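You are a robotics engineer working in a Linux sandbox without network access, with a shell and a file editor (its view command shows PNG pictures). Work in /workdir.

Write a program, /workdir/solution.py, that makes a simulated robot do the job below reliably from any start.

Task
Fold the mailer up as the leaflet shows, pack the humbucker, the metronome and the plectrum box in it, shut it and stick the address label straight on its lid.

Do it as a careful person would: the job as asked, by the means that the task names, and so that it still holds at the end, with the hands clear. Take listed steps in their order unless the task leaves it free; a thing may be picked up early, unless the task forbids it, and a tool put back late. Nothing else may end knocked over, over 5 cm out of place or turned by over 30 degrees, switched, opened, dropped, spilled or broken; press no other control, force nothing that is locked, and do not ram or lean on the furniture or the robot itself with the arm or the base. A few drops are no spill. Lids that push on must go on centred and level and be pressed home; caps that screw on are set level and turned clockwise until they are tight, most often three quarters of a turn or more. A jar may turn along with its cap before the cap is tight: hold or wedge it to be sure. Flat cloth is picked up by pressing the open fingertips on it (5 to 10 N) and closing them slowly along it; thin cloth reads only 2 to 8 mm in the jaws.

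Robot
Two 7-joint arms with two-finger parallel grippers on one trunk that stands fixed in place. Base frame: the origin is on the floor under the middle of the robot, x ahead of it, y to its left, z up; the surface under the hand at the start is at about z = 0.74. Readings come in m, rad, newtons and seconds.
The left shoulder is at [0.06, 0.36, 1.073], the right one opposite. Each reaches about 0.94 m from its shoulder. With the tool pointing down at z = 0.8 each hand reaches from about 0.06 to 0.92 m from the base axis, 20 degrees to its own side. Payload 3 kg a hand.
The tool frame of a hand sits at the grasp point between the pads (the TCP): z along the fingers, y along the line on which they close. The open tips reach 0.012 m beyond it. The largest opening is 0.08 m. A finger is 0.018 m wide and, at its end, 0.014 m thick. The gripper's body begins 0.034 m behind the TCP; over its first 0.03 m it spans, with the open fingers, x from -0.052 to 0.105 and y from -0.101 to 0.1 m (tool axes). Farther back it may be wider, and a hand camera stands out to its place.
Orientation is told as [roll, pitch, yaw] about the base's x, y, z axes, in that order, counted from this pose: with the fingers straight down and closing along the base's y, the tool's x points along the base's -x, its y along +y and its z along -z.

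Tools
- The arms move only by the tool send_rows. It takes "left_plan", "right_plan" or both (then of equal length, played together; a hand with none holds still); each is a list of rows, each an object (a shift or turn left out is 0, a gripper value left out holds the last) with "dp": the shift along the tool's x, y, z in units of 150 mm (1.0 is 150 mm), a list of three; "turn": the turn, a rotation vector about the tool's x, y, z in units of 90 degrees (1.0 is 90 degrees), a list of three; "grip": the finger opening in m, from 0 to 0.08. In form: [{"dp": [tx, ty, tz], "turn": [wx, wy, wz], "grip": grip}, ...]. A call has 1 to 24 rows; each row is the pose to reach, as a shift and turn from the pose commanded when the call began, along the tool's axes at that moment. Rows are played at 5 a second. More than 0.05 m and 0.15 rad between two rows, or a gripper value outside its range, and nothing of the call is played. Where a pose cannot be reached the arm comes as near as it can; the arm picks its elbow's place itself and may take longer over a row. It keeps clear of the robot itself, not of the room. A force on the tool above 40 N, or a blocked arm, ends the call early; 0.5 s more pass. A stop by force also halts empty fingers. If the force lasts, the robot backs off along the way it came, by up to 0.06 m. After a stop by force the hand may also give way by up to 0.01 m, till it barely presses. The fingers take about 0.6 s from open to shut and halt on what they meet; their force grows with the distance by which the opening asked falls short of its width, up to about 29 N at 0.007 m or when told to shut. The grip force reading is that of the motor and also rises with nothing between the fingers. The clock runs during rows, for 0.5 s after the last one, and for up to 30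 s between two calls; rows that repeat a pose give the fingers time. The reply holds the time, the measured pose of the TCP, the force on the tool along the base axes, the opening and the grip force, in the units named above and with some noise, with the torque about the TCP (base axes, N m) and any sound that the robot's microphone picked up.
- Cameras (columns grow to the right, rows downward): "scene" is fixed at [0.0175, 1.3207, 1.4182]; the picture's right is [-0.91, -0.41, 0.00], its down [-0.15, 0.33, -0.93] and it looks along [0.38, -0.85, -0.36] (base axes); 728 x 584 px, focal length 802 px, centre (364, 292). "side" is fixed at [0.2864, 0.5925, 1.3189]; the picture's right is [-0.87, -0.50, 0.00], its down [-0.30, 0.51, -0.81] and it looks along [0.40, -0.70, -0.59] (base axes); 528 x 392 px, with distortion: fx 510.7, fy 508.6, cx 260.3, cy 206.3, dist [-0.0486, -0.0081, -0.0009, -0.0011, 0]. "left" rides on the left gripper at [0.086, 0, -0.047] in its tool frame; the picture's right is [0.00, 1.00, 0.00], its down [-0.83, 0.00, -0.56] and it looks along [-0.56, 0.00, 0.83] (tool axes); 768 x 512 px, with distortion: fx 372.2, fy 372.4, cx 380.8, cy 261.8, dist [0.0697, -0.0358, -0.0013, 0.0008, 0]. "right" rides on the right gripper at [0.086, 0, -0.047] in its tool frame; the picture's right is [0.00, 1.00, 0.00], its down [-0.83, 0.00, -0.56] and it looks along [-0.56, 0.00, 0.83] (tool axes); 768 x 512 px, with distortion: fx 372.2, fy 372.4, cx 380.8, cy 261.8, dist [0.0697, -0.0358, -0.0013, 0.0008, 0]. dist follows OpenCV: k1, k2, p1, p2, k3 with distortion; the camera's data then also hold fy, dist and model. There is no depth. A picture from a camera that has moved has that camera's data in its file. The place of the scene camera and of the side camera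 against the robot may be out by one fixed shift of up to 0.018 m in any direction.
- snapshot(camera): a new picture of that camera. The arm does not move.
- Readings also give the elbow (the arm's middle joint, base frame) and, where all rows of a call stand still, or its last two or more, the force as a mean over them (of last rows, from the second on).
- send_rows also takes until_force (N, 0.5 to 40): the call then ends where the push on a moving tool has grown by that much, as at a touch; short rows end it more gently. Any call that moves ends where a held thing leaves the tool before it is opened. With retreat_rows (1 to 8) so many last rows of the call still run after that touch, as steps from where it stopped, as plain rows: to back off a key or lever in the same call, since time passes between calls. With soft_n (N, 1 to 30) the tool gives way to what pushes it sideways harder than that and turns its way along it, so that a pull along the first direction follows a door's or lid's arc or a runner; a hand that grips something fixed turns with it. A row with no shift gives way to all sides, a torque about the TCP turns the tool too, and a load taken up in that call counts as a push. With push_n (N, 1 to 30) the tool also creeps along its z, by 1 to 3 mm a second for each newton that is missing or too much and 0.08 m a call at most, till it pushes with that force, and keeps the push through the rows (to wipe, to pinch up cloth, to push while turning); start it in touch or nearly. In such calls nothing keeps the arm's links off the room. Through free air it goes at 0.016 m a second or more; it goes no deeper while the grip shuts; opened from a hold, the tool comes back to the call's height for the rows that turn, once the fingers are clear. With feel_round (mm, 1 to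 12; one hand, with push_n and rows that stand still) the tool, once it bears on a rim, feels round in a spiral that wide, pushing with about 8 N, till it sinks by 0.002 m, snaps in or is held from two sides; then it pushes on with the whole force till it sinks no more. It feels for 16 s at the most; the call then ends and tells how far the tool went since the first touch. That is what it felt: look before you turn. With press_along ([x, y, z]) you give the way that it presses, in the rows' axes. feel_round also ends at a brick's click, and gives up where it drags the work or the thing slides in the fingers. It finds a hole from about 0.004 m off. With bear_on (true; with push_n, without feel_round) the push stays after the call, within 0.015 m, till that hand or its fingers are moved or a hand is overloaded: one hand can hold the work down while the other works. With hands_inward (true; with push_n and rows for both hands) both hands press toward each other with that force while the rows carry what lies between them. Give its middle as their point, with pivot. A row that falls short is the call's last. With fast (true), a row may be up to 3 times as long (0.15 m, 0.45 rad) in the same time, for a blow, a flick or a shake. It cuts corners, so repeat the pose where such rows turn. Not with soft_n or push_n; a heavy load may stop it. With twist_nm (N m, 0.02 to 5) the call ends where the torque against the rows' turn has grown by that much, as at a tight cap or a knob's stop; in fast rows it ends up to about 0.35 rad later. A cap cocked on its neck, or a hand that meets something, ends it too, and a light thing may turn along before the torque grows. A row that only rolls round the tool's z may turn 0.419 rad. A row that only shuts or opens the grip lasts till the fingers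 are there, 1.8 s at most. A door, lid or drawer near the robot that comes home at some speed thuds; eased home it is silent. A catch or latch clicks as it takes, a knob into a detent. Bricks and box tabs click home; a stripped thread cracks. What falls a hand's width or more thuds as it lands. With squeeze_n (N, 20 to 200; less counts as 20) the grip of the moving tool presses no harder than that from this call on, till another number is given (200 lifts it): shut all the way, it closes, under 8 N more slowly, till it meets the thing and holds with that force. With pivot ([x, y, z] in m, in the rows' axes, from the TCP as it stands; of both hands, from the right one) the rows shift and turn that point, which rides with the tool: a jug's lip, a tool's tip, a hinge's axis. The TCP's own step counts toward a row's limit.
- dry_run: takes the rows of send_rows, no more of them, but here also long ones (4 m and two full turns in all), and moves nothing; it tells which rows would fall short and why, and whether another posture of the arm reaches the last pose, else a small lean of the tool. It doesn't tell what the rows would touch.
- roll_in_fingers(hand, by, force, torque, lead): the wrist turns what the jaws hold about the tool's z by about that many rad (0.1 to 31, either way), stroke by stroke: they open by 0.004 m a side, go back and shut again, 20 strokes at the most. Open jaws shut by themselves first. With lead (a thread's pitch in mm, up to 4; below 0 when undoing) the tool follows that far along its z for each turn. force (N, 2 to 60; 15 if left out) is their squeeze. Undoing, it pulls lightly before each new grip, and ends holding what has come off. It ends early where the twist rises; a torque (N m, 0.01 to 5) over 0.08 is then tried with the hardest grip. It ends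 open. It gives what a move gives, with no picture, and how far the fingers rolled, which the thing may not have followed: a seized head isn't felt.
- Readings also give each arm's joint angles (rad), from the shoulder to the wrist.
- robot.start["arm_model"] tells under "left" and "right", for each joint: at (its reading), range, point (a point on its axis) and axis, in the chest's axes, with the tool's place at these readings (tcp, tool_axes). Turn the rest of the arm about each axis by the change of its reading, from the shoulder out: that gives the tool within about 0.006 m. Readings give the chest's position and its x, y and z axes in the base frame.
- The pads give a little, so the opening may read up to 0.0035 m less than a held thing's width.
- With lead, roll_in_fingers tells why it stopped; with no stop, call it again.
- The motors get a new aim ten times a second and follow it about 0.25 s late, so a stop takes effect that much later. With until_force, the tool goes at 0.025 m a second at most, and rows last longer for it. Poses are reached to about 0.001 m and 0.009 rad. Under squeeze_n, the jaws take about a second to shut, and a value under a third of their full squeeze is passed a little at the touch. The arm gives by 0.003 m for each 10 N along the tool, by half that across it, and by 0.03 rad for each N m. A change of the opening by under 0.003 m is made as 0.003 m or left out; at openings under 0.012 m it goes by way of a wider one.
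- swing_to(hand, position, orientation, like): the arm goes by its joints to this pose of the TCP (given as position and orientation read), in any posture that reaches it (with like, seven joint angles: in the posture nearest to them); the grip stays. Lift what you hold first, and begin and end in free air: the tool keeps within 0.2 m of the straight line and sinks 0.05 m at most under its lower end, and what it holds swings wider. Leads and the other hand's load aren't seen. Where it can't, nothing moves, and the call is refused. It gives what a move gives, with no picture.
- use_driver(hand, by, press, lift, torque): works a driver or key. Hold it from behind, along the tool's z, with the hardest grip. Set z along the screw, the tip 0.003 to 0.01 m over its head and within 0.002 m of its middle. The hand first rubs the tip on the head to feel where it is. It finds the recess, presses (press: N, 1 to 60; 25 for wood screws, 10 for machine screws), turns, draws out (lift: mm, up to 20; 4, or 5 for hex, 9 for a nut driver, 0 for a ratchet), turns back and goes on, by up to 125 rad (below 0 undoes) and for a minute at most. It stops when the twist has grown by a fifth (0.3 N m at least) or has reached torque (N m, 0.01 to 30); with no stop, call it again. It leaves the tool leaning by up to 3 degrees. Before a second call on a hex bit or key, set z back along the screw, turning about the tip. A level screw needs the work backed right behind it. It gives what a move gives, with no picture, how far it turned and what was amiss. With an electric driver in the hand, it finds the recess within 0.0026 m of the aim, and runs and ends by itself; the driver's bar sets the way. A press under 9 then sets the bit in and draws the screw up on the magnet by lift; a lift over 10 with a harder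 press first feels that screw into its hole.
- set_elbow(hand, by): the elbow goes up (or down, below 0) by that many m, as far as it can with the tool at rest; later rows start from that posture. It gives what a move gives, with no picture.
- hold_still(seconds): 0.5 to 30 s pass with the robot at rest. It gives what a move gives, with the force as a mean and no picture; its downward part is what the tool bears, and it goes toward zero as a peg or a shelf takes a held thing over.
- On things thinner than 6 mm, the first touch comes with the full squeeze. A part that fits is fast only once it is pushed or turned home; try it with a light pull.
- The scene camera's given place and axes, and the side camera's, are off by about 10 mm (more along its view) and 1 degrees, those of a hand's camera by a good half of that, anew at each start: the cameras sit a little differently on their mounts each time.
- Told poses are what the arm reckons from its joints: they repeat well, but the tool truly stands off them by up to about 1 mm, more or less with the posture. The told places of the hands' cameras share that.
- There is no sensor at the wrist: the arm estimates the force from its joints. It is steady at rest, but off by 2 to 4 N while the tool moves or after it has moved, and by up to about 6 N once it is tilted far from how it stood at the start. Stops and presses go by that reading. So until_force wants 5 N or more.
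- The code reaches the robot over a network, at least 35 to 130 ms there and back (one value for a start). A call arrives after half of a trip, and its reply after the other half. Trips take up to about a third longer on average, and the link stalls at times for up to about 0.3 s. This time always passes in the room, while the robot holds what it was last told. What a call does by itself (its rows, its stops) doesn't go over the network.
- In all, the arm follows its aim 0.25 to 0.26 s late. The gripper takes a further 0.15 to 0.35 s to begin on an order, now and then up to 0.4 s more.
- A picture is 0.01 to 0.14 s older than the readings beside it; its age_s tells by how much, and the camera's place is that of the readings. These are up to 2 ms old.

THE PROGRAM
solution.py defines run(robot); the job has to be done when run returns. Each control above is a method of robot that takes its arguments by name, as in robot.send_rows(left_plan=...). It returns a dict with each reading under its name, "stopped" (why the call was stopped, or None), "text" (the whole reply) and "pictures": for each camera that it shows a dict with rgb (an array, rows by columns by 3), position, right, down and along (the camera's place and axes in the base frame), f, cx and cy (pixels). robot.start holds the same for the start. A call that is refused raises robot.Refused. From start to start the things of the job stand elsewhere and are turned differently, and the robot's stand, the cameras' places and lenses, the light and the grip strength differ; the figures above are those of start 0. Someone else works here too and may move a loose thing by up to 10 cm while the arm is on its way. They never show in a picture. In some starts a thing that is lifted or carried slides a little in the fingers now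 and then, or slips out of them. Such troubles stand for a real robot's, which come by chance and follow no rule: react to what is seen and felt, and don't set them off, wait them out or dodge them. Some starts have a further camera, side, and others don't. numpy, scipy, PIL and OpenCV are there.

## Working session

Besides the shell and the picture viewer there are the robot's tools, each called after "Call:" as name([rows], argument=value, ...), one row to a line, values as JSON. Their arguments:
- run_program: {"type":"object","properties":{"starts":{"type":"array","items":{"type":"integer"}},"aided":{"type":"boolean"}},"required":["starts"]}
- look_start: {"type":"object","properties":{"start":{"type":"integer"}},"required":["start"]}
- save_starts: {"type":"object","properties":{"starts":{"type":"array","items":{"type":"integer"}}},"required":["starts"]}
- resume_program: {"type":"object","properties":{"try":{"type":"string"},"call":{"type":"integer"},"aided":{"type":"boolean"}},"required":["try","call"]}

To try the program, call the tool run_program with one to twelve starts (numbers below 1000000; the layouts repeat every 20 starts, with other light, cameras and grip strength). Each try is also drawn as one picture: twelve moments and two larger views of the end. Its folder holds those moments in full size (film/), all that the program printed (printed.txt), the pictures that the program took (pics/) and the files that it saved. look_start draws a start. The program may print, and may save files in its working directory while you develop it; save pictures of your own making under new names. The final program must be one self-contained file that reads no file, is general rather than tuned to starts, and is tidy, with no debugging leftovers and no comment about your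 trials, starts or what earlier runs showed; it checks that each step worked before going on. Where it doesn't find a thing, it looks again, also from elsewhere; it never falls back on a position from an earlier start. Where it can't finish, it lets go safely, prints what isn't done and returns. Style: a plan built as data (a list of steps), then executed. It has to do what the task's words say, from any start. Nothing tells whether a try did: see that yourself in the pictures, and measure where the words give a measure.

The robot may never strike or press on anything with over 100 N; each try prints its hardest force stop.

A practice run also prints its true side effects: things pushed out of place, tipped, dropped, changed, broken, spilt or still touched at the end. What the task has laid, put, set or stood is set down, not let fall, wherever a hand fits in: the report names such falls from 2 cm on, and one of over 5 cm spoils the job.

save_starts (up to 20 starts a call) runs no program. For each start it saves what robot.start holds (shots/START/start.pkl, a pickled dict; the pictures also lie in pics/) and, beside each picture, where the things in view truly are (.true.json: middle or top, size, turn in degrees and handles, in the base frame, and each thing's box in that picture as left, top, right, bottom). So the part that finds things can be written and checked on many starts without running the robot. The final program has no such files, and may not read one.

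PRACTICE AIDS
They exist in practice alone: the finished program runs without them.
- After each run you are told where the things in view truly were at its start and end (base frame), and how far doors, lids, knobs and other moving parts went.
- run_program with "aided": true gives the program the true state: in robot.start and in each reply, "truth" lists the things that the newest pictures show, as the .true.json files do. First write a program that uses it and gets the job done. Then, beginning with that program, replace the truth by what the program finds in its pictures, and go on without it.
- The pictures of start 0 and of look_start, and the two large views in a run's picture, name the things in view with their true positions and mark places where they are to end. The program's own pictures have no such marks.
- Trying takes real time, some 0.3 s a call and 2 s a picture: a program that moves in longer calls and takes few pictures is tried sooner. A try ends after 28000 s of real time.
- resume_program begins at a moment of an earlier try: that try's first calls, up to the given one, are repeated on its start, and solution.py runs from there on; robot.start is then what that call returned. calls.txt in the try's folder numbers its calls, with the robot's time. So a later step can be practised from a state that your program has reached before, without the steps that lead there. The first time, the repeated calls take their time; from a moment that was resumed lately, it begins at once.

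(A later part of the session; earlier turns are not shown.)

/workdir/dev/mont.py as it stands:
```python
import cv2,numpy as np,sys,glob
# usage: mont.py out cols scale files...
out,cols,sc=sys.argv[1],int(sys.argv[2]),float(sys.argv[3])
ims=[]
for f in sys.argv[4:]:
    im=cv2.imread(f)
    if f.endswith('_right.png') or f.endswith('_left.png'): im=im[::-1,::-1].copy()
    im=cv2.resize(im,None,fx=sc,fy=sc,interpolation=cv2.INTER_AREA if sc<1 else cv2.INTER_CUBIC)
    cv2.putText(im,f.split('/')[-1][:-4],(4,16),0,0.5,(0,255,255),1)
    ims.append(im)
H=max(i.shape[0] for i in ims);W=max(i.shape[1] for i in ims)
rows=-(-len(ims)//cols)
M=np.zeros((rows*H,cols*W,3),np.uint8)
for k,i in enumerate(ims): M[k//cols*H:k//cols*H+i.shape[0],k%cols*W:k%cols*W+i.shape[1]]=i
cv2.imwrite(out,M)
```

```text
Trouble while trying to lay the label on the lid: stopped in row 11 (right hand): the force on the tool passed its limit at 40 N (the readings are from after the stop); the commanded pose is now the measured one
Trouble while trying to lay the label on the lid: the label is not in the fingers
Trouble while trying to lay the label on the lid: the label is not in the fingers
Trouble while trying to lay the label on the lid: the label is not in the fingers
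Not done: lay the label on the lid, press the label on straight

start 306: the program ran to its end; ended at 1062 s after 625 calls; force stops 0; side effects: none; picture: runs/096_start306/film.png
truly, at the start (base frame, m): mailer middle [0.57, 0.076, 0.741], turned 58.0 degrees; humbucker middle [0.42, 0.393, 0.75], turned -110.0 degrees; mailer inside top [0.567, 0.078, 0.743], turned 58.0 degrees; metronome middle [0.507, 0.339, 0.749], turned -128.0 degrees; plectrum box middle [0.61, 0.375, 0.749], turned 12.0 degrees; address label middle [0.483, -0.409, 0.816], turned -61.0 degrees; power plug middle [0.587, 0.451, 0.745], turned 90.0 degrees; power plug middle [0.587, 0.493, 0.745], turned 90.0 degrees; power lead middle [0.475, 0.472, 0.742]; patch plug middle [0.594, 0.537, 0.746], turned 90.0 degrees; mailer left front ear middle [0.573, -0.064, 0.741], turned to -0.0 degrees (shut 90.0, open 0.0); patch lead middle [0.473, 0.558, 0.743]; patch plug middle [0.594, 0.579, 0.746], turned 90.0 degrees; leaflet middle [0.876, 0.048, 0.873], turned -99.0 degrees; mailer front wall middle [0.636, 0.035, 0.741], turned to 0.0 degrees (shut 90.0, open 0.0); mailer right lid wing middle [0.495, 0.248, 0.741], turned to 0.0 degrees (shut 90.0, open 0.0)
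truly, at the end (base frame, m): mailer middle [0.514, 0.065, 0.741], turned -92.0 degrees; humbucker middle [0.517, 0.111, 0.753], turned -3.0 degrees; mailer inside top [0.518, 0.065, 0.743], turned -92.0 degrees; metronome middle [0.534, 0.036, 0.752], turned -93.0 degrees; plectrum box middle [0.494, 0.036, 0.752], turned 87.0 degrees; address label middle [0.514, 0.046, 0.794], turned -90.0 degrees; mailer left wall top middle [0.517, 0.16, 0.794], turned to 94.6 degrees (shut 90.0, open 0.0); mailer right wall top middle [0.511, -0.03, 0.794], turned to 92.1 degrees (shut 90.0, open 0.0); mailer left outer wall middle [0.517, 0.163, 0.768], turned to 89.5 degrees (shut 90.0, open 0.0); mailer right outer wall middle [0.511, -0.034, 0.768], turned to 89.5 degrees (shut 90.0, open 0.0); mailer left lid wing middle [0.518, 0.15, 0.773], turned to 94.4 degrees (shut 90.0, open 0.0); mailer right lid wing middle [0.512, -0.021, 0.773], turned to 94.0 degrees (shut 90.0, open 0.0); mailer left inner wall middle [0.517, 0.156, 0.768], turned to 84.6 degrees (shut 90.0, open 0.0); mailer left front ear middle [0.488, 0.161, 0.767], turned to 89.4 degrees (shut 90.0, open 0.0); mailer right inner wall middle [0.511, -0.027, 0.769], turned to 87.1 degrees (shut 90.0, open 0.0); mailer right front ear middle [0.482, -0.029, 0.767], turned to 89.4 degrees (shut 90.0, open 0.0)
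truly, parts that move: mailer left front ear turns from 90 (shut) to 0 (open) degrees: -0 at the start, -2 to 151.8 on the way, 89.4 at the end; mailer front wall turns from 90 (shut) to 0 (open) degrees: 0 at the start, -3.4 to 135.4 on the way, 89.3 at the end; mailer right lid wing turns from 90 (shut) to 0 (open) degrees: 0 at the start, 0 to 159.2 on the way, 94 at the end; mailer lid turns from 90 (shut) to 0 (open) degrees: -0 at the start, -0.4 to 91.5 on the way, 91.5 at the end; mailer tuck flap turns from 90 (shut) to 0 (open) degrees: -0 at the start, -0.6 to 116.3 on the way, 88 at the end; mailer back wall turns from 90 (shut) to 0 (open) degrees: -0 at the start, -1 to 91.5 on the way, 91.2 at the end; mailer right back ear turns from 90 (shut) to 0 (open) degrees: 0 at the start, -1 to 145.5 on the way, 89.4 at the end; mailer left lid wing turns from 90 (shut) to 0 (open) degrees: 0 at the start, -0.4 to 160.2 on the way, 94.4 at the end
The mailer is packed, shut and labelled.

start 308: the program ran to its end; ended at 1170 s after 709 calls; force stops 1, the hardest at 40 N; side effects: none; picture: runs/096_start308/film.png
truly, at the start (base frame, m): mailer middle [0.582, -0.035, 0.741], turned -98.0 degrees; humbucker middle [0.574, 0.282, 0.75], turned -160.0 degrees; mailer inside top [0.586, -0.035, 0.743], turned -98.0 degrees; metronome middle [0.74, 0.198, 0.749], turned 95.0 degrees; plectrum box middle [0.475, 0.195, 0.749], turned -135.0 degrees; address label middle [0.493, -0.454, 0.816], turned -56.0 degrees; label feeder middle [0.537, -0.424, 0.777], turned -56.0 degrees; mailer right inner wall middle [0.555, -0.216, 0.741], turned to 0.0 degrees (shut 90.0, open 0.0); mailer right wall top middle [0.559, -0.188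, 0.741], turned to -0.0 degrees (shut 90.0, open 0.0); mailer right back ear middle [0.641, -0.162, 0.741], turned to 0.0 degrees (shut 90.0, open 0.0); mailer right outer wall middle [0.564, -0.158, 0.741], turned to -0.0 degrees (shut 90.0, open 0.0); mailer left inner wall middle [0.608, 0.147, 0.741], turned to 0.0 degrees (shut 90.0, open 0.0); mailer right lid wing middle [0.72, -0.162, 0.741], turned to 0.0 degrees (shut 90.0, open 0.0); power plug middle [0.637, 0.401, 0.745], turned 90.0 degrees; mailer left wall top middle [0.604, 0.119, 0.741], turned to -0.0 degrees (shut 90.0, open 0.0); mailer right front ear middle [0.489, -0.139, 0.741], turned to -0.0 degrees (shut 90.0, open 0.0)
truly, at the end (base frame, m): mailer middle [0.519, 0.06, 0.741], turned -88.0 degrees; humbucker middle [0.519, 0.106, 0.753], turned 180.0 degrees; mailer inside top [0.523, 0.06, 0.743], turned -88.0 degrees; metronome middle [0.541, 0.033, 0.752], turned 91.0 degrees; plectrum box middle [0.502, 0.031, 0.752], turned -89.0 degrees; address label middle [0.517, 0.043, 0.794], turned -88.0 degrees; mailer left wall top middle [0.516, 0.155, 0.794], turned to 94.6 degrees (shut 90.0, open 0.0); mailer right wall top middle [0.522, -0.035, 0.795], turned to 86.4 degrees (shut 90.0, open 0.0); mailer left outer wall middle [0.516, 0.158, 0.768], turned to 89.5 degrees (shut 90.0, open 0.0); mailer right outer wall middle [0.522, -0.039, 0.768], turned to 89.5 degrees (shut 90.0, open 0.0); mailer left lid wing middle [0.517, 0.145, 0.773], turned to 95.7 degrees (shut 90.0, open 0.0); mailer right lid wing middle [0.522, -0.026, 0.773], turned to 94.4 degrees (shut 90.0, open 0.0); mailer left inner wall middle [0.516, 0.151, 0.768], turned to 84.7 degrees (shut 90.0, open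 0.0); mailer right inner wall middle [0.521, -0.032, 0.769], turned to 92.8 degrees (shut 90.0, open 0.0); mailer left front ear middle [0.486, 0.154, 0.767], turned to 89.4 degrees (shut 90.0, open 0.0); mailer left back ear middle [0.545, 0.156, 0.766], turned to 89.4 degrees (shut 90.0, open 0.0)
truly, parts that move: mailer right inner wall turns from 90 (shut) to 0 (open) degrees: 0 at the start, 0 to 102.4 on the way, 92.8 at the end; mailer right wall top turns from 90 (shut) to 0 (open) degrees: -0 at the start, -0 to 99.4 on the way, 86.4 at the end; mailer right back ear turns from 90 (shut) to 0 (open) degrees: 0 at the start, -1 to 145.5 on the way, 89.4 at the end; mailer right outer wall turns from 90 (shut) to 0 (open) degrees: -0 at the start, -0 to 90.5 on the way, 89.5 at the end; mailer left inner wall turns from 90 (shut) to 0 (open) degrees: 0 at the start, -0.3 to 114.3 on the way, 84.7 at the end; mailer right lid wing turns from 90 (shut) to 0 (open) degrees: 0 at the start, 0 to 160.5 on the way, 94.4 at the end; mailer left wall top turns from 90 (shut) to 0 (open) degrees: -0 at the start, -0.4 to 95.2 on the way, 94.6 at the end; mailer right front ear turns from 90 (shut) to 0 (open) degrees: -0 at the start, -0.3 to 150.5 on the way, 89.4 at the end
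Trouble while trying to fold and lock the left end: stopped in row 2 (left hand): the force on the tool passed its limit at 40 N (the readings are from after the stop); the commanded pose is now the measured one
The mailer is packed, shut and labelled.

start 309: the program ran to its end; ended at 1141 s after 677 calls; force stops 0; side effects: none; picture: runs/096_start309/film.png
truly, at the start (base frame, m): mailer middle [0.509, -0.061, 0.741], turned 40.0 degrees; humbucker middle [0.526, 0.279, 0.75], turned -17.0 degrees; mailer inside top [0.507, -0.058, 0.743], turned 40.0 degrees; metronome middle [0.417, 0.269, 0.749], turned -151.0 degrees; plectrum box middle [0.742, 0.317, 0.749], turned -160.0 degrees; address label middle [0.631, -0.321, 0.816], turned -90.0 degrees; mailer front wall middle [0.56, -0.12, 0.741], turned to 0.0 degrees (shut 90.0, open 0.0); label feeder middle [0.684, -0.322, 0.777], turned -90.0 degrees; mailer right front ear middle [0.648, -0.043, 0.741], turned to -0.0 degrees (shut 90.0, open 0.0); mailer left front ear middle [0.47, -0.195, 0.741], turned to -0.0 degrees (shut 90.0, open 0.0); leaflet middle [0.909, -0.087, 0.873], turned -93.0 degrees; mailer right outer wall middle [0.604, 0.02, 0.741], turned to -0.0 degrees (shut 90.0, open 0.0); mailer right lid wing middle [0.489, 0.126, 0.741], turned to 0.0 degrees (shut 90.0, open 0.0); mailer right wall top middle [0.627, 0.04, 0.741], turned to -0.0 degrees (shut 90.0, open 0.0); power plug middle [0.587, 0.451, 0.745], turned 90.0 degrees; mailer right inner wall middle [0.649, 0.059, 0.741], turned to -0.0 degrees (shut 90.0, open 0.0)
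truly, at the end (base frame, m): mailer middle [0.514, 0.047, 0.741], turned -92.0 degrees; humbucker middle [0.519, 0.095, 0.753], turned -4.0 degrees; mailer inside top [0.518, 0.047, 0.743], turned -92.0 degrees; metronome middle [0.537, 0.019, 0.752], turned -93.0 degrees; plectrum box middle [0.497, 0.02, 0.752], turned -93.0 degrees; address label middle [0.512, 0.03, 0.794], turned -92.0 degrees; mailer left wall top middle [0.518, 0.143, 0.795], turned to 81.0 degrees (shut 90.0, open 0.0); mailer right wall top middle [0.511, -0.048, 0.794], turned to 90.8 degrees (shut 90.0, open 0.0); mailer left outer wall middle [0.518, 0.146, 0.768], turned to 89.5 degrees (shut 90.0, open 0.0); mailer right outer wall middle [0.51, -0.051, 0.768], turned to 89.5 degrees (shut 90.0, open 0.0); mailer left lid wing middle [0.518, 0.133, 0.773], turned to 94.3 degrees (shut 90.0, open 0.0); mailer left inner wall middle [0.518, 0.139, 0.77], turned to 98.1 degrees (shut 90.0, open 0.0); mailer right lid wing middle [0.512, -0.038, 0.773], turned to 94.3 degrees (shut 90.0, open 0.0); mailer right inner wall middle [0.511, -0.044, 0.769], turned to 88.4 degrees (shut 90.0, open 0.0); mailer left front ear middle [0.489, 0.144, 0.767], turned to 89.4 degrees (shut 90.0, open 0.0); mailer right front ear middle [0.481, -0.046, 0.767], turned to 89.4 degrees (shut 90.0, open 0.0)
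truly, parts that move: mailer front wall turns from 90 (shut) to 0 (open) degrees: 0 at the start, -3 to 134.9 on the way, 89.3 at the end; mailer right front ear turns from 90 (shut) to 0 (open) degrees: -0 at the start, -0.4 to 154.3 on the way, 89.4 at the end; mailer left front ear turns from 90 (shut) to 0 (open) degrees: -0 at the start, -1.3 to 151.4 on the way, 89.4 at the end; mailer right outer wall turns from 90 (shut) to 0 (open) degrees: -0 at the start, -0 to 90.5 on the way, 89.5 at the end; mailer right lid wing turns from 90 (shut) to 0 (open) degrees: 0 at the start, 0 to 159.7 on the way, 94.3 at the end; mailer right wall top turns from 90 (shut) to 0 (open) degrees: -0 at the start, -0 to 99.5 on the way, 90.8 at the end; mailer right inner wall turns from 90 (shut) to 0 (open) degrees: -0 at the start, -0 to 108.4 on the way, 88.4 at the end; mailer left outer wall turns from 90 (shut) to 0 (open) degrees: -0 at the start, -0.1 to 90.5 on the way, 89.5 at the end
The mailer is packed, shut and labelled.

start 310: the program ran to its end; ended at 1185 s after 691 calls; force stops 0; side effects: none; picture: runs/096_start310/film.png
truly, at the start (base frame, m): mailer middle [0.551, -0.023, 0.741], turned -121.0 degrees; humbucker middle [0.472, 0.196, 0.75], turned 29.0 degrees; mailer inside top [0.555, -0.025, 0.743], turned -121.0 degrees; metronome middle [0.501, 0.335, 0.749], turned 74.0 degrees; plectrum box middle [0.65, 0.274, 0.749], turned -156.0 degrees; address label middle [0.629, -0.36, 0.816], turned -70.0 degrees; mailer left front ear middle [0.547, 0.117, 0.741], turned to -0.0 degrees (shut 90.0, open 0.0); mailer left inner wall middle [0.647, 0.134, 0.741], turned to 0.0 degrees (shut 90.0, open 0.0); mailer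 right lid wing middle [0.628, -0.195, 0.741], turned to 0.0 degrees (shut 90.0, open 0.0); mailer lid middle [0.683, -0.104, 0.741], turned to -0.0 degrees (shut 90.0, open 0.0); power plug middle [0.587, 0.451, 0.745], turned 90.0 degrees; mailer left wall top middle [0.632, 0.109, 0.741], turned to -0.0 degrees (shut 90.0, open 0.0); mailer right back ear middle [0.555, -0.163, 0.741], turned to 0.0 degrees (shut 90.0, open 0.0); mailer back wall middle [0.618, -0.064, 0.741], turned to -0.0 degrees (shut 90.0, open 0.0); mailer tuck flap middle [0.745, -0.142, 0.741], turned to -0.0 degrees (shut 90.0, open 0.0); mailer left outer wall middle [0.616, 0.083, 0.741], turned to -0.0 degrees (shut 90.0, open 0.0)
truly, at the end (base frame, m): mailer middle [0.518, 0.057, 0.741], turned -91.0 degrees; humbucker middle [0.522, 0.101, 0.753], turned 0.0 degrees; mailer inside top [0.522, 0.057, 0.743], turned -91.0 degrees; metronome middle [0.542, 0.031, 0.752], turned 89.0 degrees; plectrum box middle [0.503, 0.03, 0.752], turned -91.0 degrees; address label middle [0.517, 0.039, 0.794], turned -90.0 degrees; mailer right wall top middle [0.517, -0.038, 0.794], turned to 90.7 degrees (shut 90.0, open 0.0); mailer left wall top middle [0.519, 0.153, 0.794], turned to 94.7 degrees (shut 90.0, open 0.0); mailer left outer wall middle [0.519, 0.156, 0.768], turned to 89.5 degrees (shut 90.0, open 0.0); mailer right outer wall middle [0.517, -0.041, 0.768], turned to 89.5 degrees (shut 90.0, open 0.0); mailer left lid wing middle [0.52, 0.143, 0.773], turned to 93.9 degrees (shut 90.0, open 0.0); mailer right lid wing middle [0.518, -0.028, 0.773], turned to 94.8 degrees (shut 90.0, open 0.0); mailer right inner wall middle [0.517, -0.034, 0.769], turned to 88.5 degrees (shut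 90.0, open 0.0); mailer left inner wall middle [0.519, 0.149, 0.768], turned to 84.5 degrees (shut 90.0, open 0.0); mailer left front ear middle [0.49, 0.153, 0.767], turned to 89.4 degrees (shut 90.0, open 0.0); mailer right front ear middle [0.487, -0.037, 0.767], turned to 89.4 degrees (shut 90.0, open 0.0)
truly, parts that move: mailer left front ear turns from 90 (shut) to 0 (open) degrees: -0 at the start, -2 to 148.3 on the way, 89.4 at the end; mailer left inner wall turns from 90 (shut) to 0 (open) degrees: 0 at the start, 0 to 110.3 on the way, 84.5 at the end; mailer right lid wing turns from 90 (shut) to 0 (open) degrees: 0 at the start, 0 to 161.4 on the way, 94.8 at the end; mailer lid turns from 90 (shut) to 0 (open) degrees: -0 at the start, -0.1 to 91.5 on the way, 91.5 at the end; mailer left wall top turns from 90 (shut) to 0 (open) degrees: -0 at the start, -0.3 to 95.2 on the way, 94.7 at the end; mailer right back ear turns from 90 (shut) to 0 (open) degrees: 0 at the start, -1 to 148.2 on the way, 89.4 at the end; mailer back wall turns from 90 (shut) to 0 (open) degrees: -0 at the start, -0.2 to 91.3 on the way, 91.1 at the end; mailer tuck flap turns from 90 (shut) to 0 (open) degrees: -0 at the start, -1.2 to 115.6 on the way, 88 at the end
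The mailer is packed, shut and labelled.

start 313: the program ran to its end; ended at 1070 s after 656 calls; force stops 0; side effects: none; picture: runs/096_start313/film.png
truly, at the start (base frame, m): mailer middle [0.514, 0.023, 0.741], turned -116.0 degrees; humbucker middle [0.411, 0.292, 0.75], turned -28.0 degrees; mailer inside top [0.518, 0.021, 0.743], turned -116.0 degrees; metronome middle [0.52, 0.319, 0.749], turned -143.0 degrees; plectrum box middle [0.693, 0.203, 0.749], turned -66.0 degrees; address label middle [0.588, -0.298, 0.816], turned -106.0 degrees; mailer left inner wall middle [0.596, 0.188, 0.741], turned to 0.0 degrees (shut 90.0, open 0.0); power plug middle [0.587, 0.451, 0.745], turned 90.0 degrees; mailer left front ear middle [0.498, 0.162, 0.741], turned to -0.0 degrees (shut 90.0, open 0.0); mailer left wall top middle [0.583, 0.162, 0.741], turned to -0.0 degrees (shut 90.0, open 0.0); power lead middle [0.475, 0.472, 0.742]; mailer left outer wall middle [0.57, 0.135, 0.741], turned to -0.0 degrees (shut 90.0, open 0.0); power plug middle [0.587, 0.493, 0.745], turned 90.0 degrees; mailer right lid wing middle [0.606, -0.141, 0.741], turned to 0.0 degrees (shut 90.0, open 0.0); mailer right back ear middle [0.531, -0.116, 0.741], turned to 0.0 degrees (shut 90.0, open 0.0); mailer lid middle [0.653, -0.045, 0.741], turned to -0.0 degrees (shut 90.0, open 0.0)
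truly, at the end (base frame, m): mailer middle [0.521, 0.06, 0.741], turned -89.0 degrees; humbucker middle [0.523, 0.102, 0.753], turned 1.0 degrees; mailer inside top [0.525, 0.06, 0.743], turned -89.0 degrees; metronome middle [0.544, 0.031, 0.752], turned -90.0 degrees; plectrum box middle [0.505, 0.032, 0.752], turned -90.0 degrees; address label middle [0.519, 0.043, 0.794], turned -89.0 degrees; mailer left wall top middle [0.52, 0.155, 0.794], turned to 94.1 degrees (shut 90.0, open 0.0); mailer right wall top middle [0.522, -0.035, 0.795], turned to 90.4 degrees (shut 90.0, open 0.0); mailer left outer wall middle [0.52, 0.158, 0.768], turned to 89.5 degrees (shut 90.0, open 0.0); mailer right outer wall middle [0.522, -0.039, 0.768], turned to 89.5 degrees (shut 90.0, open 0.0); mailer left lid wing middle [0.521, 0.146, 0.773], turned to 94.2 degrees (shut 90.0, open 0.0); mailer right lid wing middle [0.523, -0.025, 0.773], turned to 94.8 degrees (shut 90.0, open 0.0); mailer left inner wall middle [0.521, 0.151, 0.768], turned to 85.2 degrees (shut 90.0, open 0.0); mailer right inner wall middle [0.522, -0.031, 0.769], turned to 88.8 degrees (shut 90.0, open 0.0); mailer left front ear middle [0.491, 0.155, 0.767], turned to 89.4 degrees (shut 90.0, open 0.0); mailer right front ear middle [0.493, -0.035, 0.767], turned to 89.4 degrees (shut 90.0, open 0.0)
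truly, parts that move: mailer left inner wall turns from 90 (shut) to 0 (open) degrees: 0 at the start, -0.3 to 110.9 on the way, 85.2 at the end; mailer left front ear turns from 90 (shut) to 0 (open) degrees: -0 at the start, -1.9 to 148.9 on the way, 89.4 at the end; mailer left wall top turns from 90 (shut) to 0 (open) degrees: -0 at the start, -0.4 to 95.2 on the way, 94.1 at the end; mailer left outer wall turns from 90 (shut) to 0 (open) degrees: -0 at the start, -0.1 to 90.6 on the way, 89.5 at the end; mailer right lid wing turns from 90 (shut) to 0 (open) degrees: 0 at the start, 0 to 161.5 on the way, 94.8 at the end; mailer right back ear turns from 90 (shut) to 0 (open) degrees: 0 at the start, -0.9 to 145.7 on the way, 89.4 at the end; mailer lid turns from 90 (shut) to 0 (open) degrees: -0 at the start, -0.2 to 91.5 on the way, 91.5 at the end; mailer back wall turns from 90 (shut) to 0 (open) degrees: -0 at the start, -0.8 to 91.3 on the way, 91.2 at the end
The mailer is packed, shut and labelled.

start 315: the program ran to its end; ended at 1324 s after 815 calls; force stops 2, the hardest at 40 N; side effects: none; picture: runs/096_start315/film.png
truly, at the start (base frame, m): mailer middle [0.452, -0.063, 0.741], turned 152.0 degrees; humbucker middle [0.451, 0.24, 0.75], turned 61.0 degrees; mailer inside top [0.45, -0.067, 0.743], turned 152.0 degrees; metronome middle [0.569, 0.291, 0.749], turned -45.0 degrees; plectrum box middle [0.353, 0.323, 0.749], turned 44.0 degrees; address label middle [0.421, -0.349, 0.816], turned -103.0 degrees; mailer left outer wall middle [0.562, -0.122, 0.741], turned to -0.0 degrees (shut 90.0, open 0.0); mailer left wall top middle [0.588, -0.136, 0.741], turned to -0.0 degrees (shut 90.0, open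 0.0); mailer left back ear middle [0.519, -0.186, 0.741], turned to 0.0 degrees (shut 90.0, open 0.0); mailer left inner wall middle [0.614, -0.15, 0.741], turned to 0.0 degrees (shut 90.0, open 0.0); mailer left front ear middle [0.591, -0.051, 0.741], turned to -0.0 degrees (shut 90.0, open 0.0); mailer back wall middle [0.415, -0.132, 0.741], turned to -0.0 degrees (shut 90.0, open 0.0); leaflet middle [0.776, -0.106, 0.873], turned -101.0 degrees; mailer left lid wing middle [0.473, -0.25, 0.741], turned to 0.0 degrees (shut 90.0, open 0.0); mailer front wall middle [0.488, 0.005, 0.741], turned to 0.0 degrees (shut 90.0, open 0.0); power plug middle [0.487, 0.451, 0.745], turned 90.0 degrees
truly, at the end (base frame, m): mailer middle [0.479, 0.071, 0.741], turned -90.0 degrees; humbucker middle [0.479, 0.113, 0.753], turned -180.0 degrees; mailer inside top [0.483, 0.071, 0.743], turned -90.0 degrees; metronome middle [0.502, 0.045, 0.752], turned -91.0 degrees; plectrum box middle [0.462, 0.045, 0.752], turned 90.0 degrees; address label middle [0.478, 0.057, 0.794], turned -90.0 degrees; mailer right wall top middle [0.48, -0.024, 0.795], turned to 81.5 degrees (shut 90.0, open 0.0); mailer right outer wall middle [0.48, -0.027, 0.768], turned to 89.5 degrees (shut 90.0, open 0.0); mailer right lid wing middle [0.48, -0.014, 0.773], turned to 95.1 degrees (shut 90.0, open 0.0); mailer right inner wall middle [0.48, -0.02, 0.77], turned to 97.7 degrees (shut 90.0, open 0.0); mailer right front ear middle [0.45, -0.024, 0.767], turned to 89.4 degrees (shut 90.0, open 0.0); mailer lid middle [0.48, 0.071, 0.792], turned to 91.5 degrees (shut 90.0, open 0.0); mailer left wall top middle [0.479, 0.167, 0.794], turned to 93.9 degrees (shut 90.0, open 0.0); mailer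 back wall middle [0.53, 0.072, 0.768], turned to 91.2 degrees (shut 90.0, open 0.0); mailer front wall middle [0.427, 0.071, 0.768], turned to 89.3 degrees (shut 90.0, open 0.0); mailer tuck flap middle [0.43, 0.071, 0.767], turned to 88.0 degrees (shut 90.0, open 0.0)
truly, parts that move: mailer left outer wall turns from 90 (shut) to 0 (open) degrees: -0 at the start, -0.2 to 90.6 on the way, 89.5 at the end; mailer left wall top turns from 90 (shut) to 0 (open) degrees: -0 at the start, -0.4 to 95.4 on the way, 93.9 at the end; mailer left back ear turns from 90 (shut) to 0 (open) degrees: 0 at the start, -5 to 138.9 on the way, 89.4 at the end; mailer left inner wall turns from 90 (shut) to 0 (open) degrees: 0 at the start, -0.3 to 114.2 on the way, 85.3 at the end; mailer left front ear turns from 90 (shut) to 0 (open) degrees: -0 at the start, -2 to 151.4 on the way, 89.4 at the end; mailer back wall turns from 90 (shut) to 0 (open) degrees: -0 at the start, -0 to 91.3 on the way, 91.2 at the end; mailer left lid wing turns from 90 (shut) to 0 (open) degrees: 0 at the start, -1.3 to 160.7 on the way, 94.7 at the end; mailer front wall turns from 90 (shut) to 0 (open) degrees: 0 at the start, -2.1 to 135.4 on the way, 89.3 at the end
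Trouble while trying to fold and lock the left end: stopped in row 3 (left hand): the force on the tool passed its limit at 40 N (the readings are from after the stop); the commanded pose is now the measured one
Trouble while trying to fold and lock the right end: stopped in row 3 (right hand): the force on the tool passed its limit at 40 N (the readings are from after the stop); the commanded pose is now the measured one
The mailer is packed, shut and labelled.

start 316: the program ran to its end; ended at 1248 s after 742 calls; force stops 0; side effects: none; picture: runs/096_start316/film.png
truly, at the start (base frame, m): mailer middle [0.567, -0.014, 0.741], turned 96.0 degrees; humbucker middle [0.402, 0.231, 0.75], turned -131.0 degrees; mailer inside top [0.563, -0.014, 0.743], turned 96.0 degrees; metronome middle [0.55, 0.338, 0.749], turned 68.0 degrees; plectrum box middle [0.652, 0.233, 0.749], turned -86.0 degrees; address label middle [0.423, -0.272, 0.816], turned -91.0 degrees; mailer right inner wall middle [0.549, 0.169, 0.741], turned to 0.0 degrees (shut 90.0, open 0.0); power plug middle [0.537, 0.401, 0.745], turned 90.0 degrees; mailer right wall top middle [0.552, 0.14, 0.741], turned to -0.0 degrees (shut 90.0, open 0.0); leaflet middle [0.852, -0.042, 0.873], turned -86.0 degrees; mailer left front ear middle [0.654, -0.123, 0.741], turned to -0.0 degrees (shut 90.0, open 0.0); mailer right outer wall middle [0.555, 0.11, 0.741], turned to -0.0 degrees (shut 90.0, open 0.0); power plug middle [0.537, 0.443, 0.745], turned 90.0 degrees; mailer right front ear middle [0.632, 0.11, 0.741], turned to -0.0 degrees (shut 90.0, open 0.0); mailer left outer wall middle [0.579, -0.138, 0.741], turned to -0.0 degrees (shut 90.0, open 0.0);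 mailer left wall top middle [0.582, -0.168, 0.741], turned to -0.0 degrees (shut 90.0, open 0.0)
truly, at the end (base frame, m): mailer middle [0.515, 0.061, 0.741], turned -91.0 degrees; humbucker middle [0.518, 0.103, 0.753], turned 179.0 degrees; mailer inside top [0.519, 0.061, 0.743], turned -91.0 degrees; metronome middle [0.539, 0.031, 0.752], turned 89.0 degrees; plectrum box middle [0.499, 0.032, 0.752], turned -91.0 degrees; address label middle [0.512, 0.044, 0.794], turned -90.0 degrees; mailer right wall top middle [0.514, -0.034, 0.795], turned to 88.8 degrees (shut 90.0, open 0.0); mailer left wall top middle [0.516, 0.157, 0.794], turned to 93.8 degrees (shut 90.0, open 0.0); mailer right outer wall middle [0.514, -0.037, 0.768], turned to 89.5 degrees (shut 90.0, open 0.0); mailer left outer wall middle [0.516, 0.16, 0.768], turned to 89.5 degrees (shut 90.0, open 0.0); mailer right lid wing middle [0.515, -0.024, 0.773], turned to 94.1 degrees (shut 90.0, open 0.0); mailer left lid wing middle [0.517, 0.147, 0.773], turned to 94.4 degrees (shut 90.0, open 0.0); mailer right inner wall middle [0.514, -0.03, 0.769], turned to 90.4 degrees (shut 90.0, open 0.0); mailer left inner wall middle [0.516, 0.153, 0.768], turned to 85.4 degrees (shut 90.0, open 0.0); mailer left front ear middle [0.487, 0.157, 0.767], turned to 89.4 degrees (shut 90.0, open 0.0); mailer right front ear middle [0.485, -0.033, 0.767], turned to 89.4 degrees (shut 90.0, open 0.0)
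truly, parts that move: mailer right inner wall turns from 90 (shut) to 0 (open) degrees: 0 at the start, 0 to 107.1 on the way, 90.4 at the end; mailer right wall top turns from 90 (shut) to 0 (open) degrees: -0 at the start, -0 to 99.2 on the way, 88.8 at the end; mailer left front ear turns from 90 (shut) to 0 (open) degrees: -0 at the start, -0.7 to 151.3 on the way, 89.4 at the end; mailer right outer wall turns from 90 (shut) to 0 (open) degrees: -0 at the start, -0 to 90.5 on the way, 89.5 at the end; mailer right front ear turns from 90 (shut) to 0 (open) degrees: -0 at the start, -0.1 to 154.7 on the way, 89.4 at the end; mailer left outer wall turns from 90 (shut) to 0 (open) degrees: -0 at the start, -0 to 90.6 on the way, 89.5 at the end; mailer left wall top turns from 90 (shut) to 0 (open) degrees: -0 at the start, -0.4 to 95.6 on the way, 93.8 at the end; mailer left inner wall turns from 90 (shut) to 0 (open) degrees: 0 at the start, -0.3 to 113.2 on the way, 85.4 at the end
The mailer is packed, shut and labelled.

start 318: the program ran to its end; ended at 1078 s after 652 calls; force stops 0; side effects: none; picture: runs/096_start318/film.png
truly, at the start (base frame, m): mailer middle [0.435, 0.085, 0.741], turned -160.0 degrees; humbucker middle [0.349, 0.23, 0.75], turned -87.0 degrees; mailer inside top [0.437, 0.081, 0.743], turned -160.0 degrees; metronome middle [0.416, 0.315, 0.749], turned -84.0 degrees; plectrum box middle [0.304, 0.37, 0.749], turned 167.0 degrees; address label middle [0.423, -0.335, 0.816], turned -93.0 degrees; power plug middle [0.487, 0.451, 0.745], turned 90.0 degrees; power plug middle [0.487, 0.493, 0.745], turned 90.0 degrees; patch plug middle [0.494, 0.537, 0.746], turned 90.0 degrees; patch plug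 middle [0.494, 0.579, 0.746], turned 90.0 degrees; power lead middle [0.375, 0.472, 0.742]; power plug middle [0.487, 0.623, 0.745], turned 90.0 degrees; patch lead middle [0.373, 0.559, 0.743]; power plug middle [0.487, 0.665, 0.745], turned 90.0 degrees; power lead middle [0.375, 0.644, 0.742]; mailer lid middle [0.488, -0.061, 0.741], turned to -0.0 degrees (shut 90.0, open 0.0)
truly, at the end (base frame, m): mailer middle [0.516, 0.061, 0.741], turned -90.0 degrees; humbucker middle [0.517, 0.101, 0.753], turned 0.0 degrees; mailer inside top [0.52, 0.061, 0.743], turned -90.0 degrees; metronome middle [0.538, 0.031, 0.752], turned -91.0 degrees; plectrum box middle [0.498, 0.031, 0.752], turned -90.0 degrees; address label middle [0.514, 0.043, 0.794], turned -90.0 degrees; mailer left wall top middle [0.516, 0.156, 0.794], turned to 94.7 degrees (shut 90.0, open 0.0); mailer right wall top middle [0.516, -0.035, 0.794], turned to 90.9 degrees (shut 90.0, open 0.0); mailer left outer wall middle [0.516, 0.159, 0.768], turned to 89.5 degrees (shut 90.0, open 0.0); mailer right outer wall middle [0.516, -0.038, 0.768], turned to 89.5 degrees (shut 90.0, open 0.0); mailer left lid wing middle [0.516, 0.146, 0.773], turned to 94.1 degrees (shut 90.0, open 0.0); mailer right lid wing middle [0.516, -0.025, 0.773], turned to 94.0 degrees (shut 90.0, open 0.0); mailer left inner wall middle [0.516, 0.152, 0.768], turned to 84.5 degrees (shut 90.0, open 0.0); mailer right inner wall middle [0.516, -0.031, 0.769], turned to 88.3 degrees (shut 90.0, open 0.0); mailer left front ear middle [0.486, 0.156, 0.767], turned to 89.4 degrees (shut 90.0, open 0.0); mailer left back ear middle [0.544, 0.156, 0.766], turned to 89.4 degrees (shut 90.0, open 0.0)
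truly, parts that move: mailer lid turns from 90 (shut) to 0 (open) degrees: -0 at the start, -0.3 to 91.5 on the way, 91.5 at the end; mailer front wall turns from 90 (shut) to 0 (open) degrees: 0 at the start, -3.5 to 136 on the way, 89.3 at the end; mailer left lid wing turns from 90 (shut) to 0 (open) degrees: 0 at the start, -0.3 to 160.1 on the way, 94.1 at the end; mailer back wall turns from 90 (shut) to 0 (open) degrees: -0 at the start, -0.9 to 91.4 on the way, 91.1 at the end; mailer left front ear turns from 90 (shut) to 0 (open) degrees: -0 at the start, -3 to 151.2 on the way, 89.4 at the end; mailer left back ear turns from 90 (shut) to 0 (open) degrees: 0 at the start, -5.2 to 140.1 on the way, 89.4 at the end; mailer tuck flap turns from 90 (shut) to 0 (open) degrees: -0 at the start, -0.9 to 117.7 on the way, 88 at the end; mailer left outer wall turns from 90 (shut) to 0 (open) degrees: -0 at the start, -0.2 to 90.5 on the way, 89.5 at the end
The mailer is packed, shut and labelled.
```

```bash
cd /workdir; P=runs/096_start305/pics; python dev/mont.py /tmp/m1.png 5 0.4 $(ls $P/*_right.png | sort -V | tail -25); cmp solution.py runs/096_start305/solution.py && echo "solution.py is the version that ran"
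```

```text
solution.py is the version that ran
```

View /tmp/m1.png

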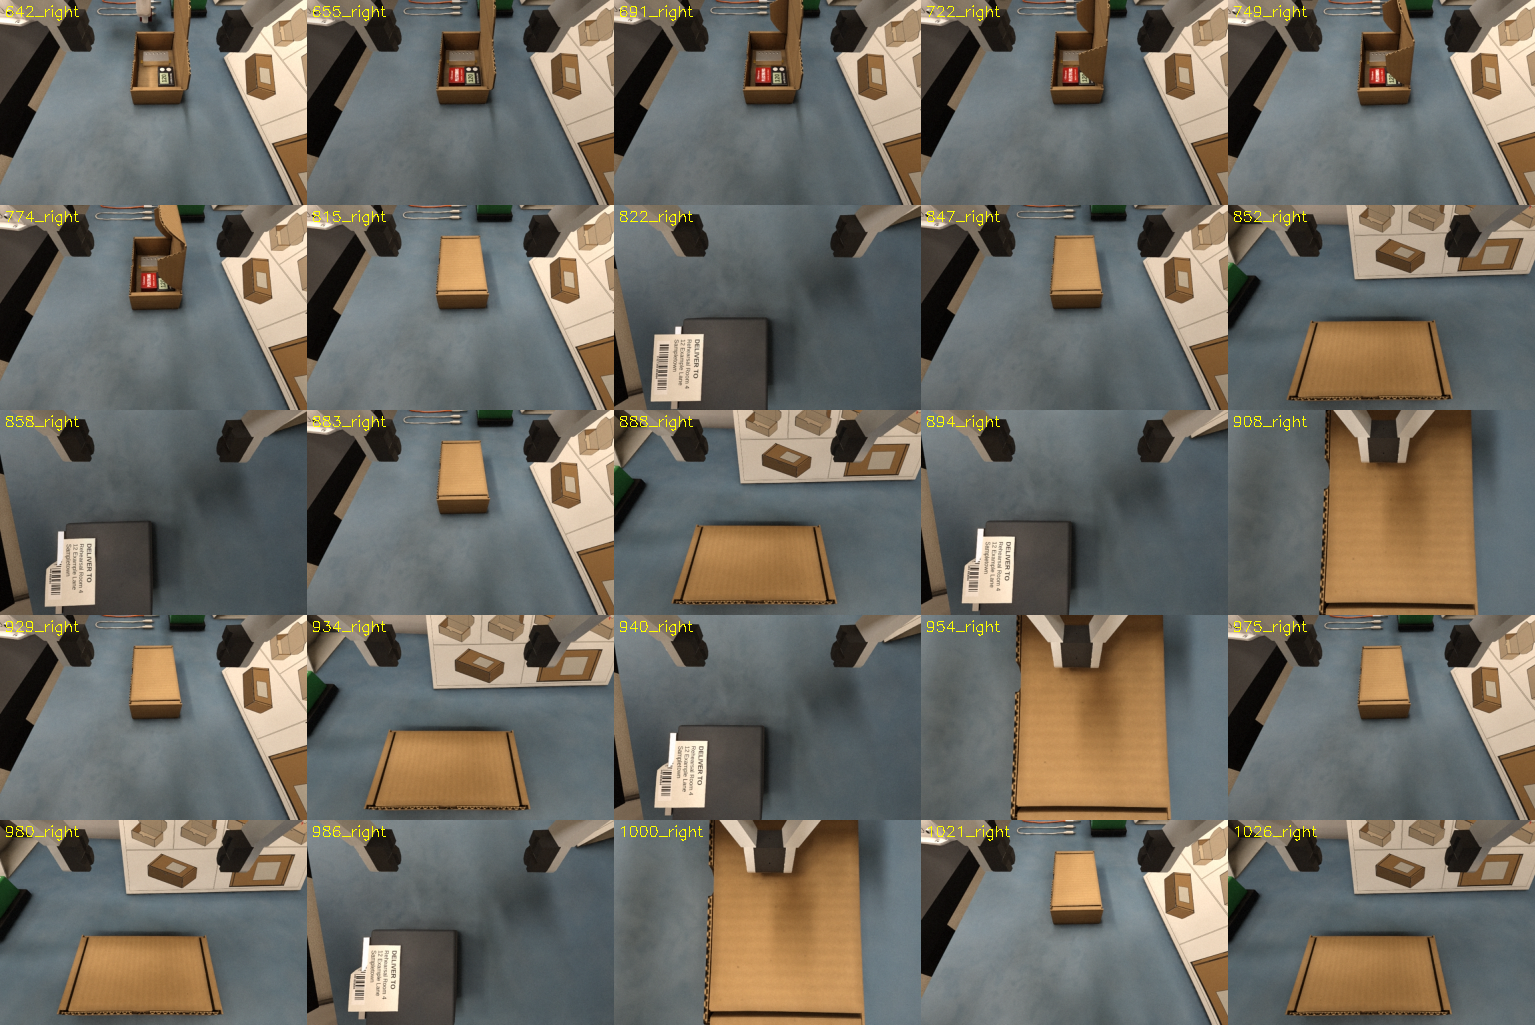

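View /workdir/runs/096_start315/film.png

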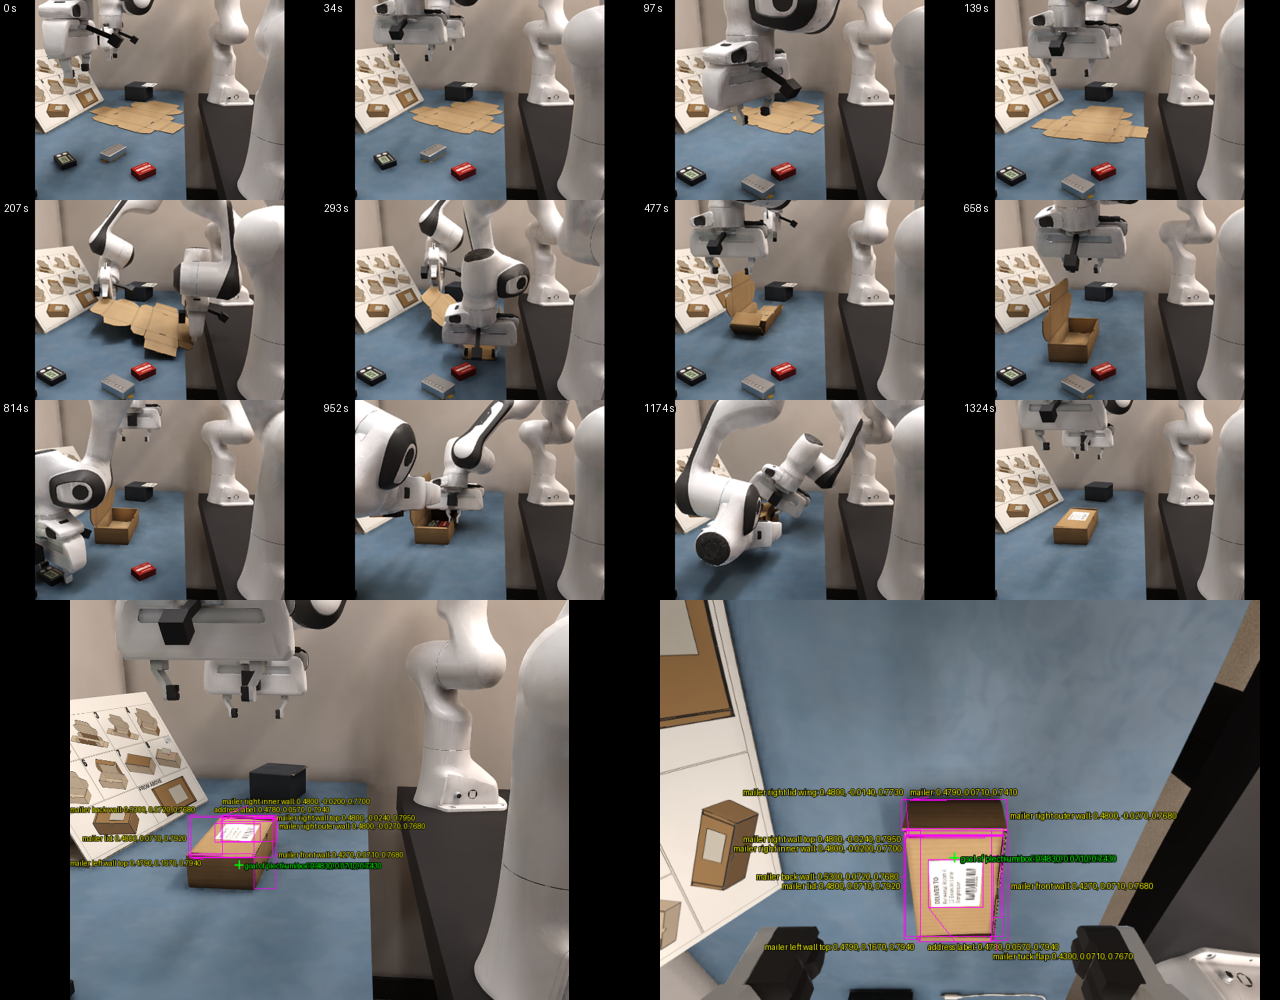

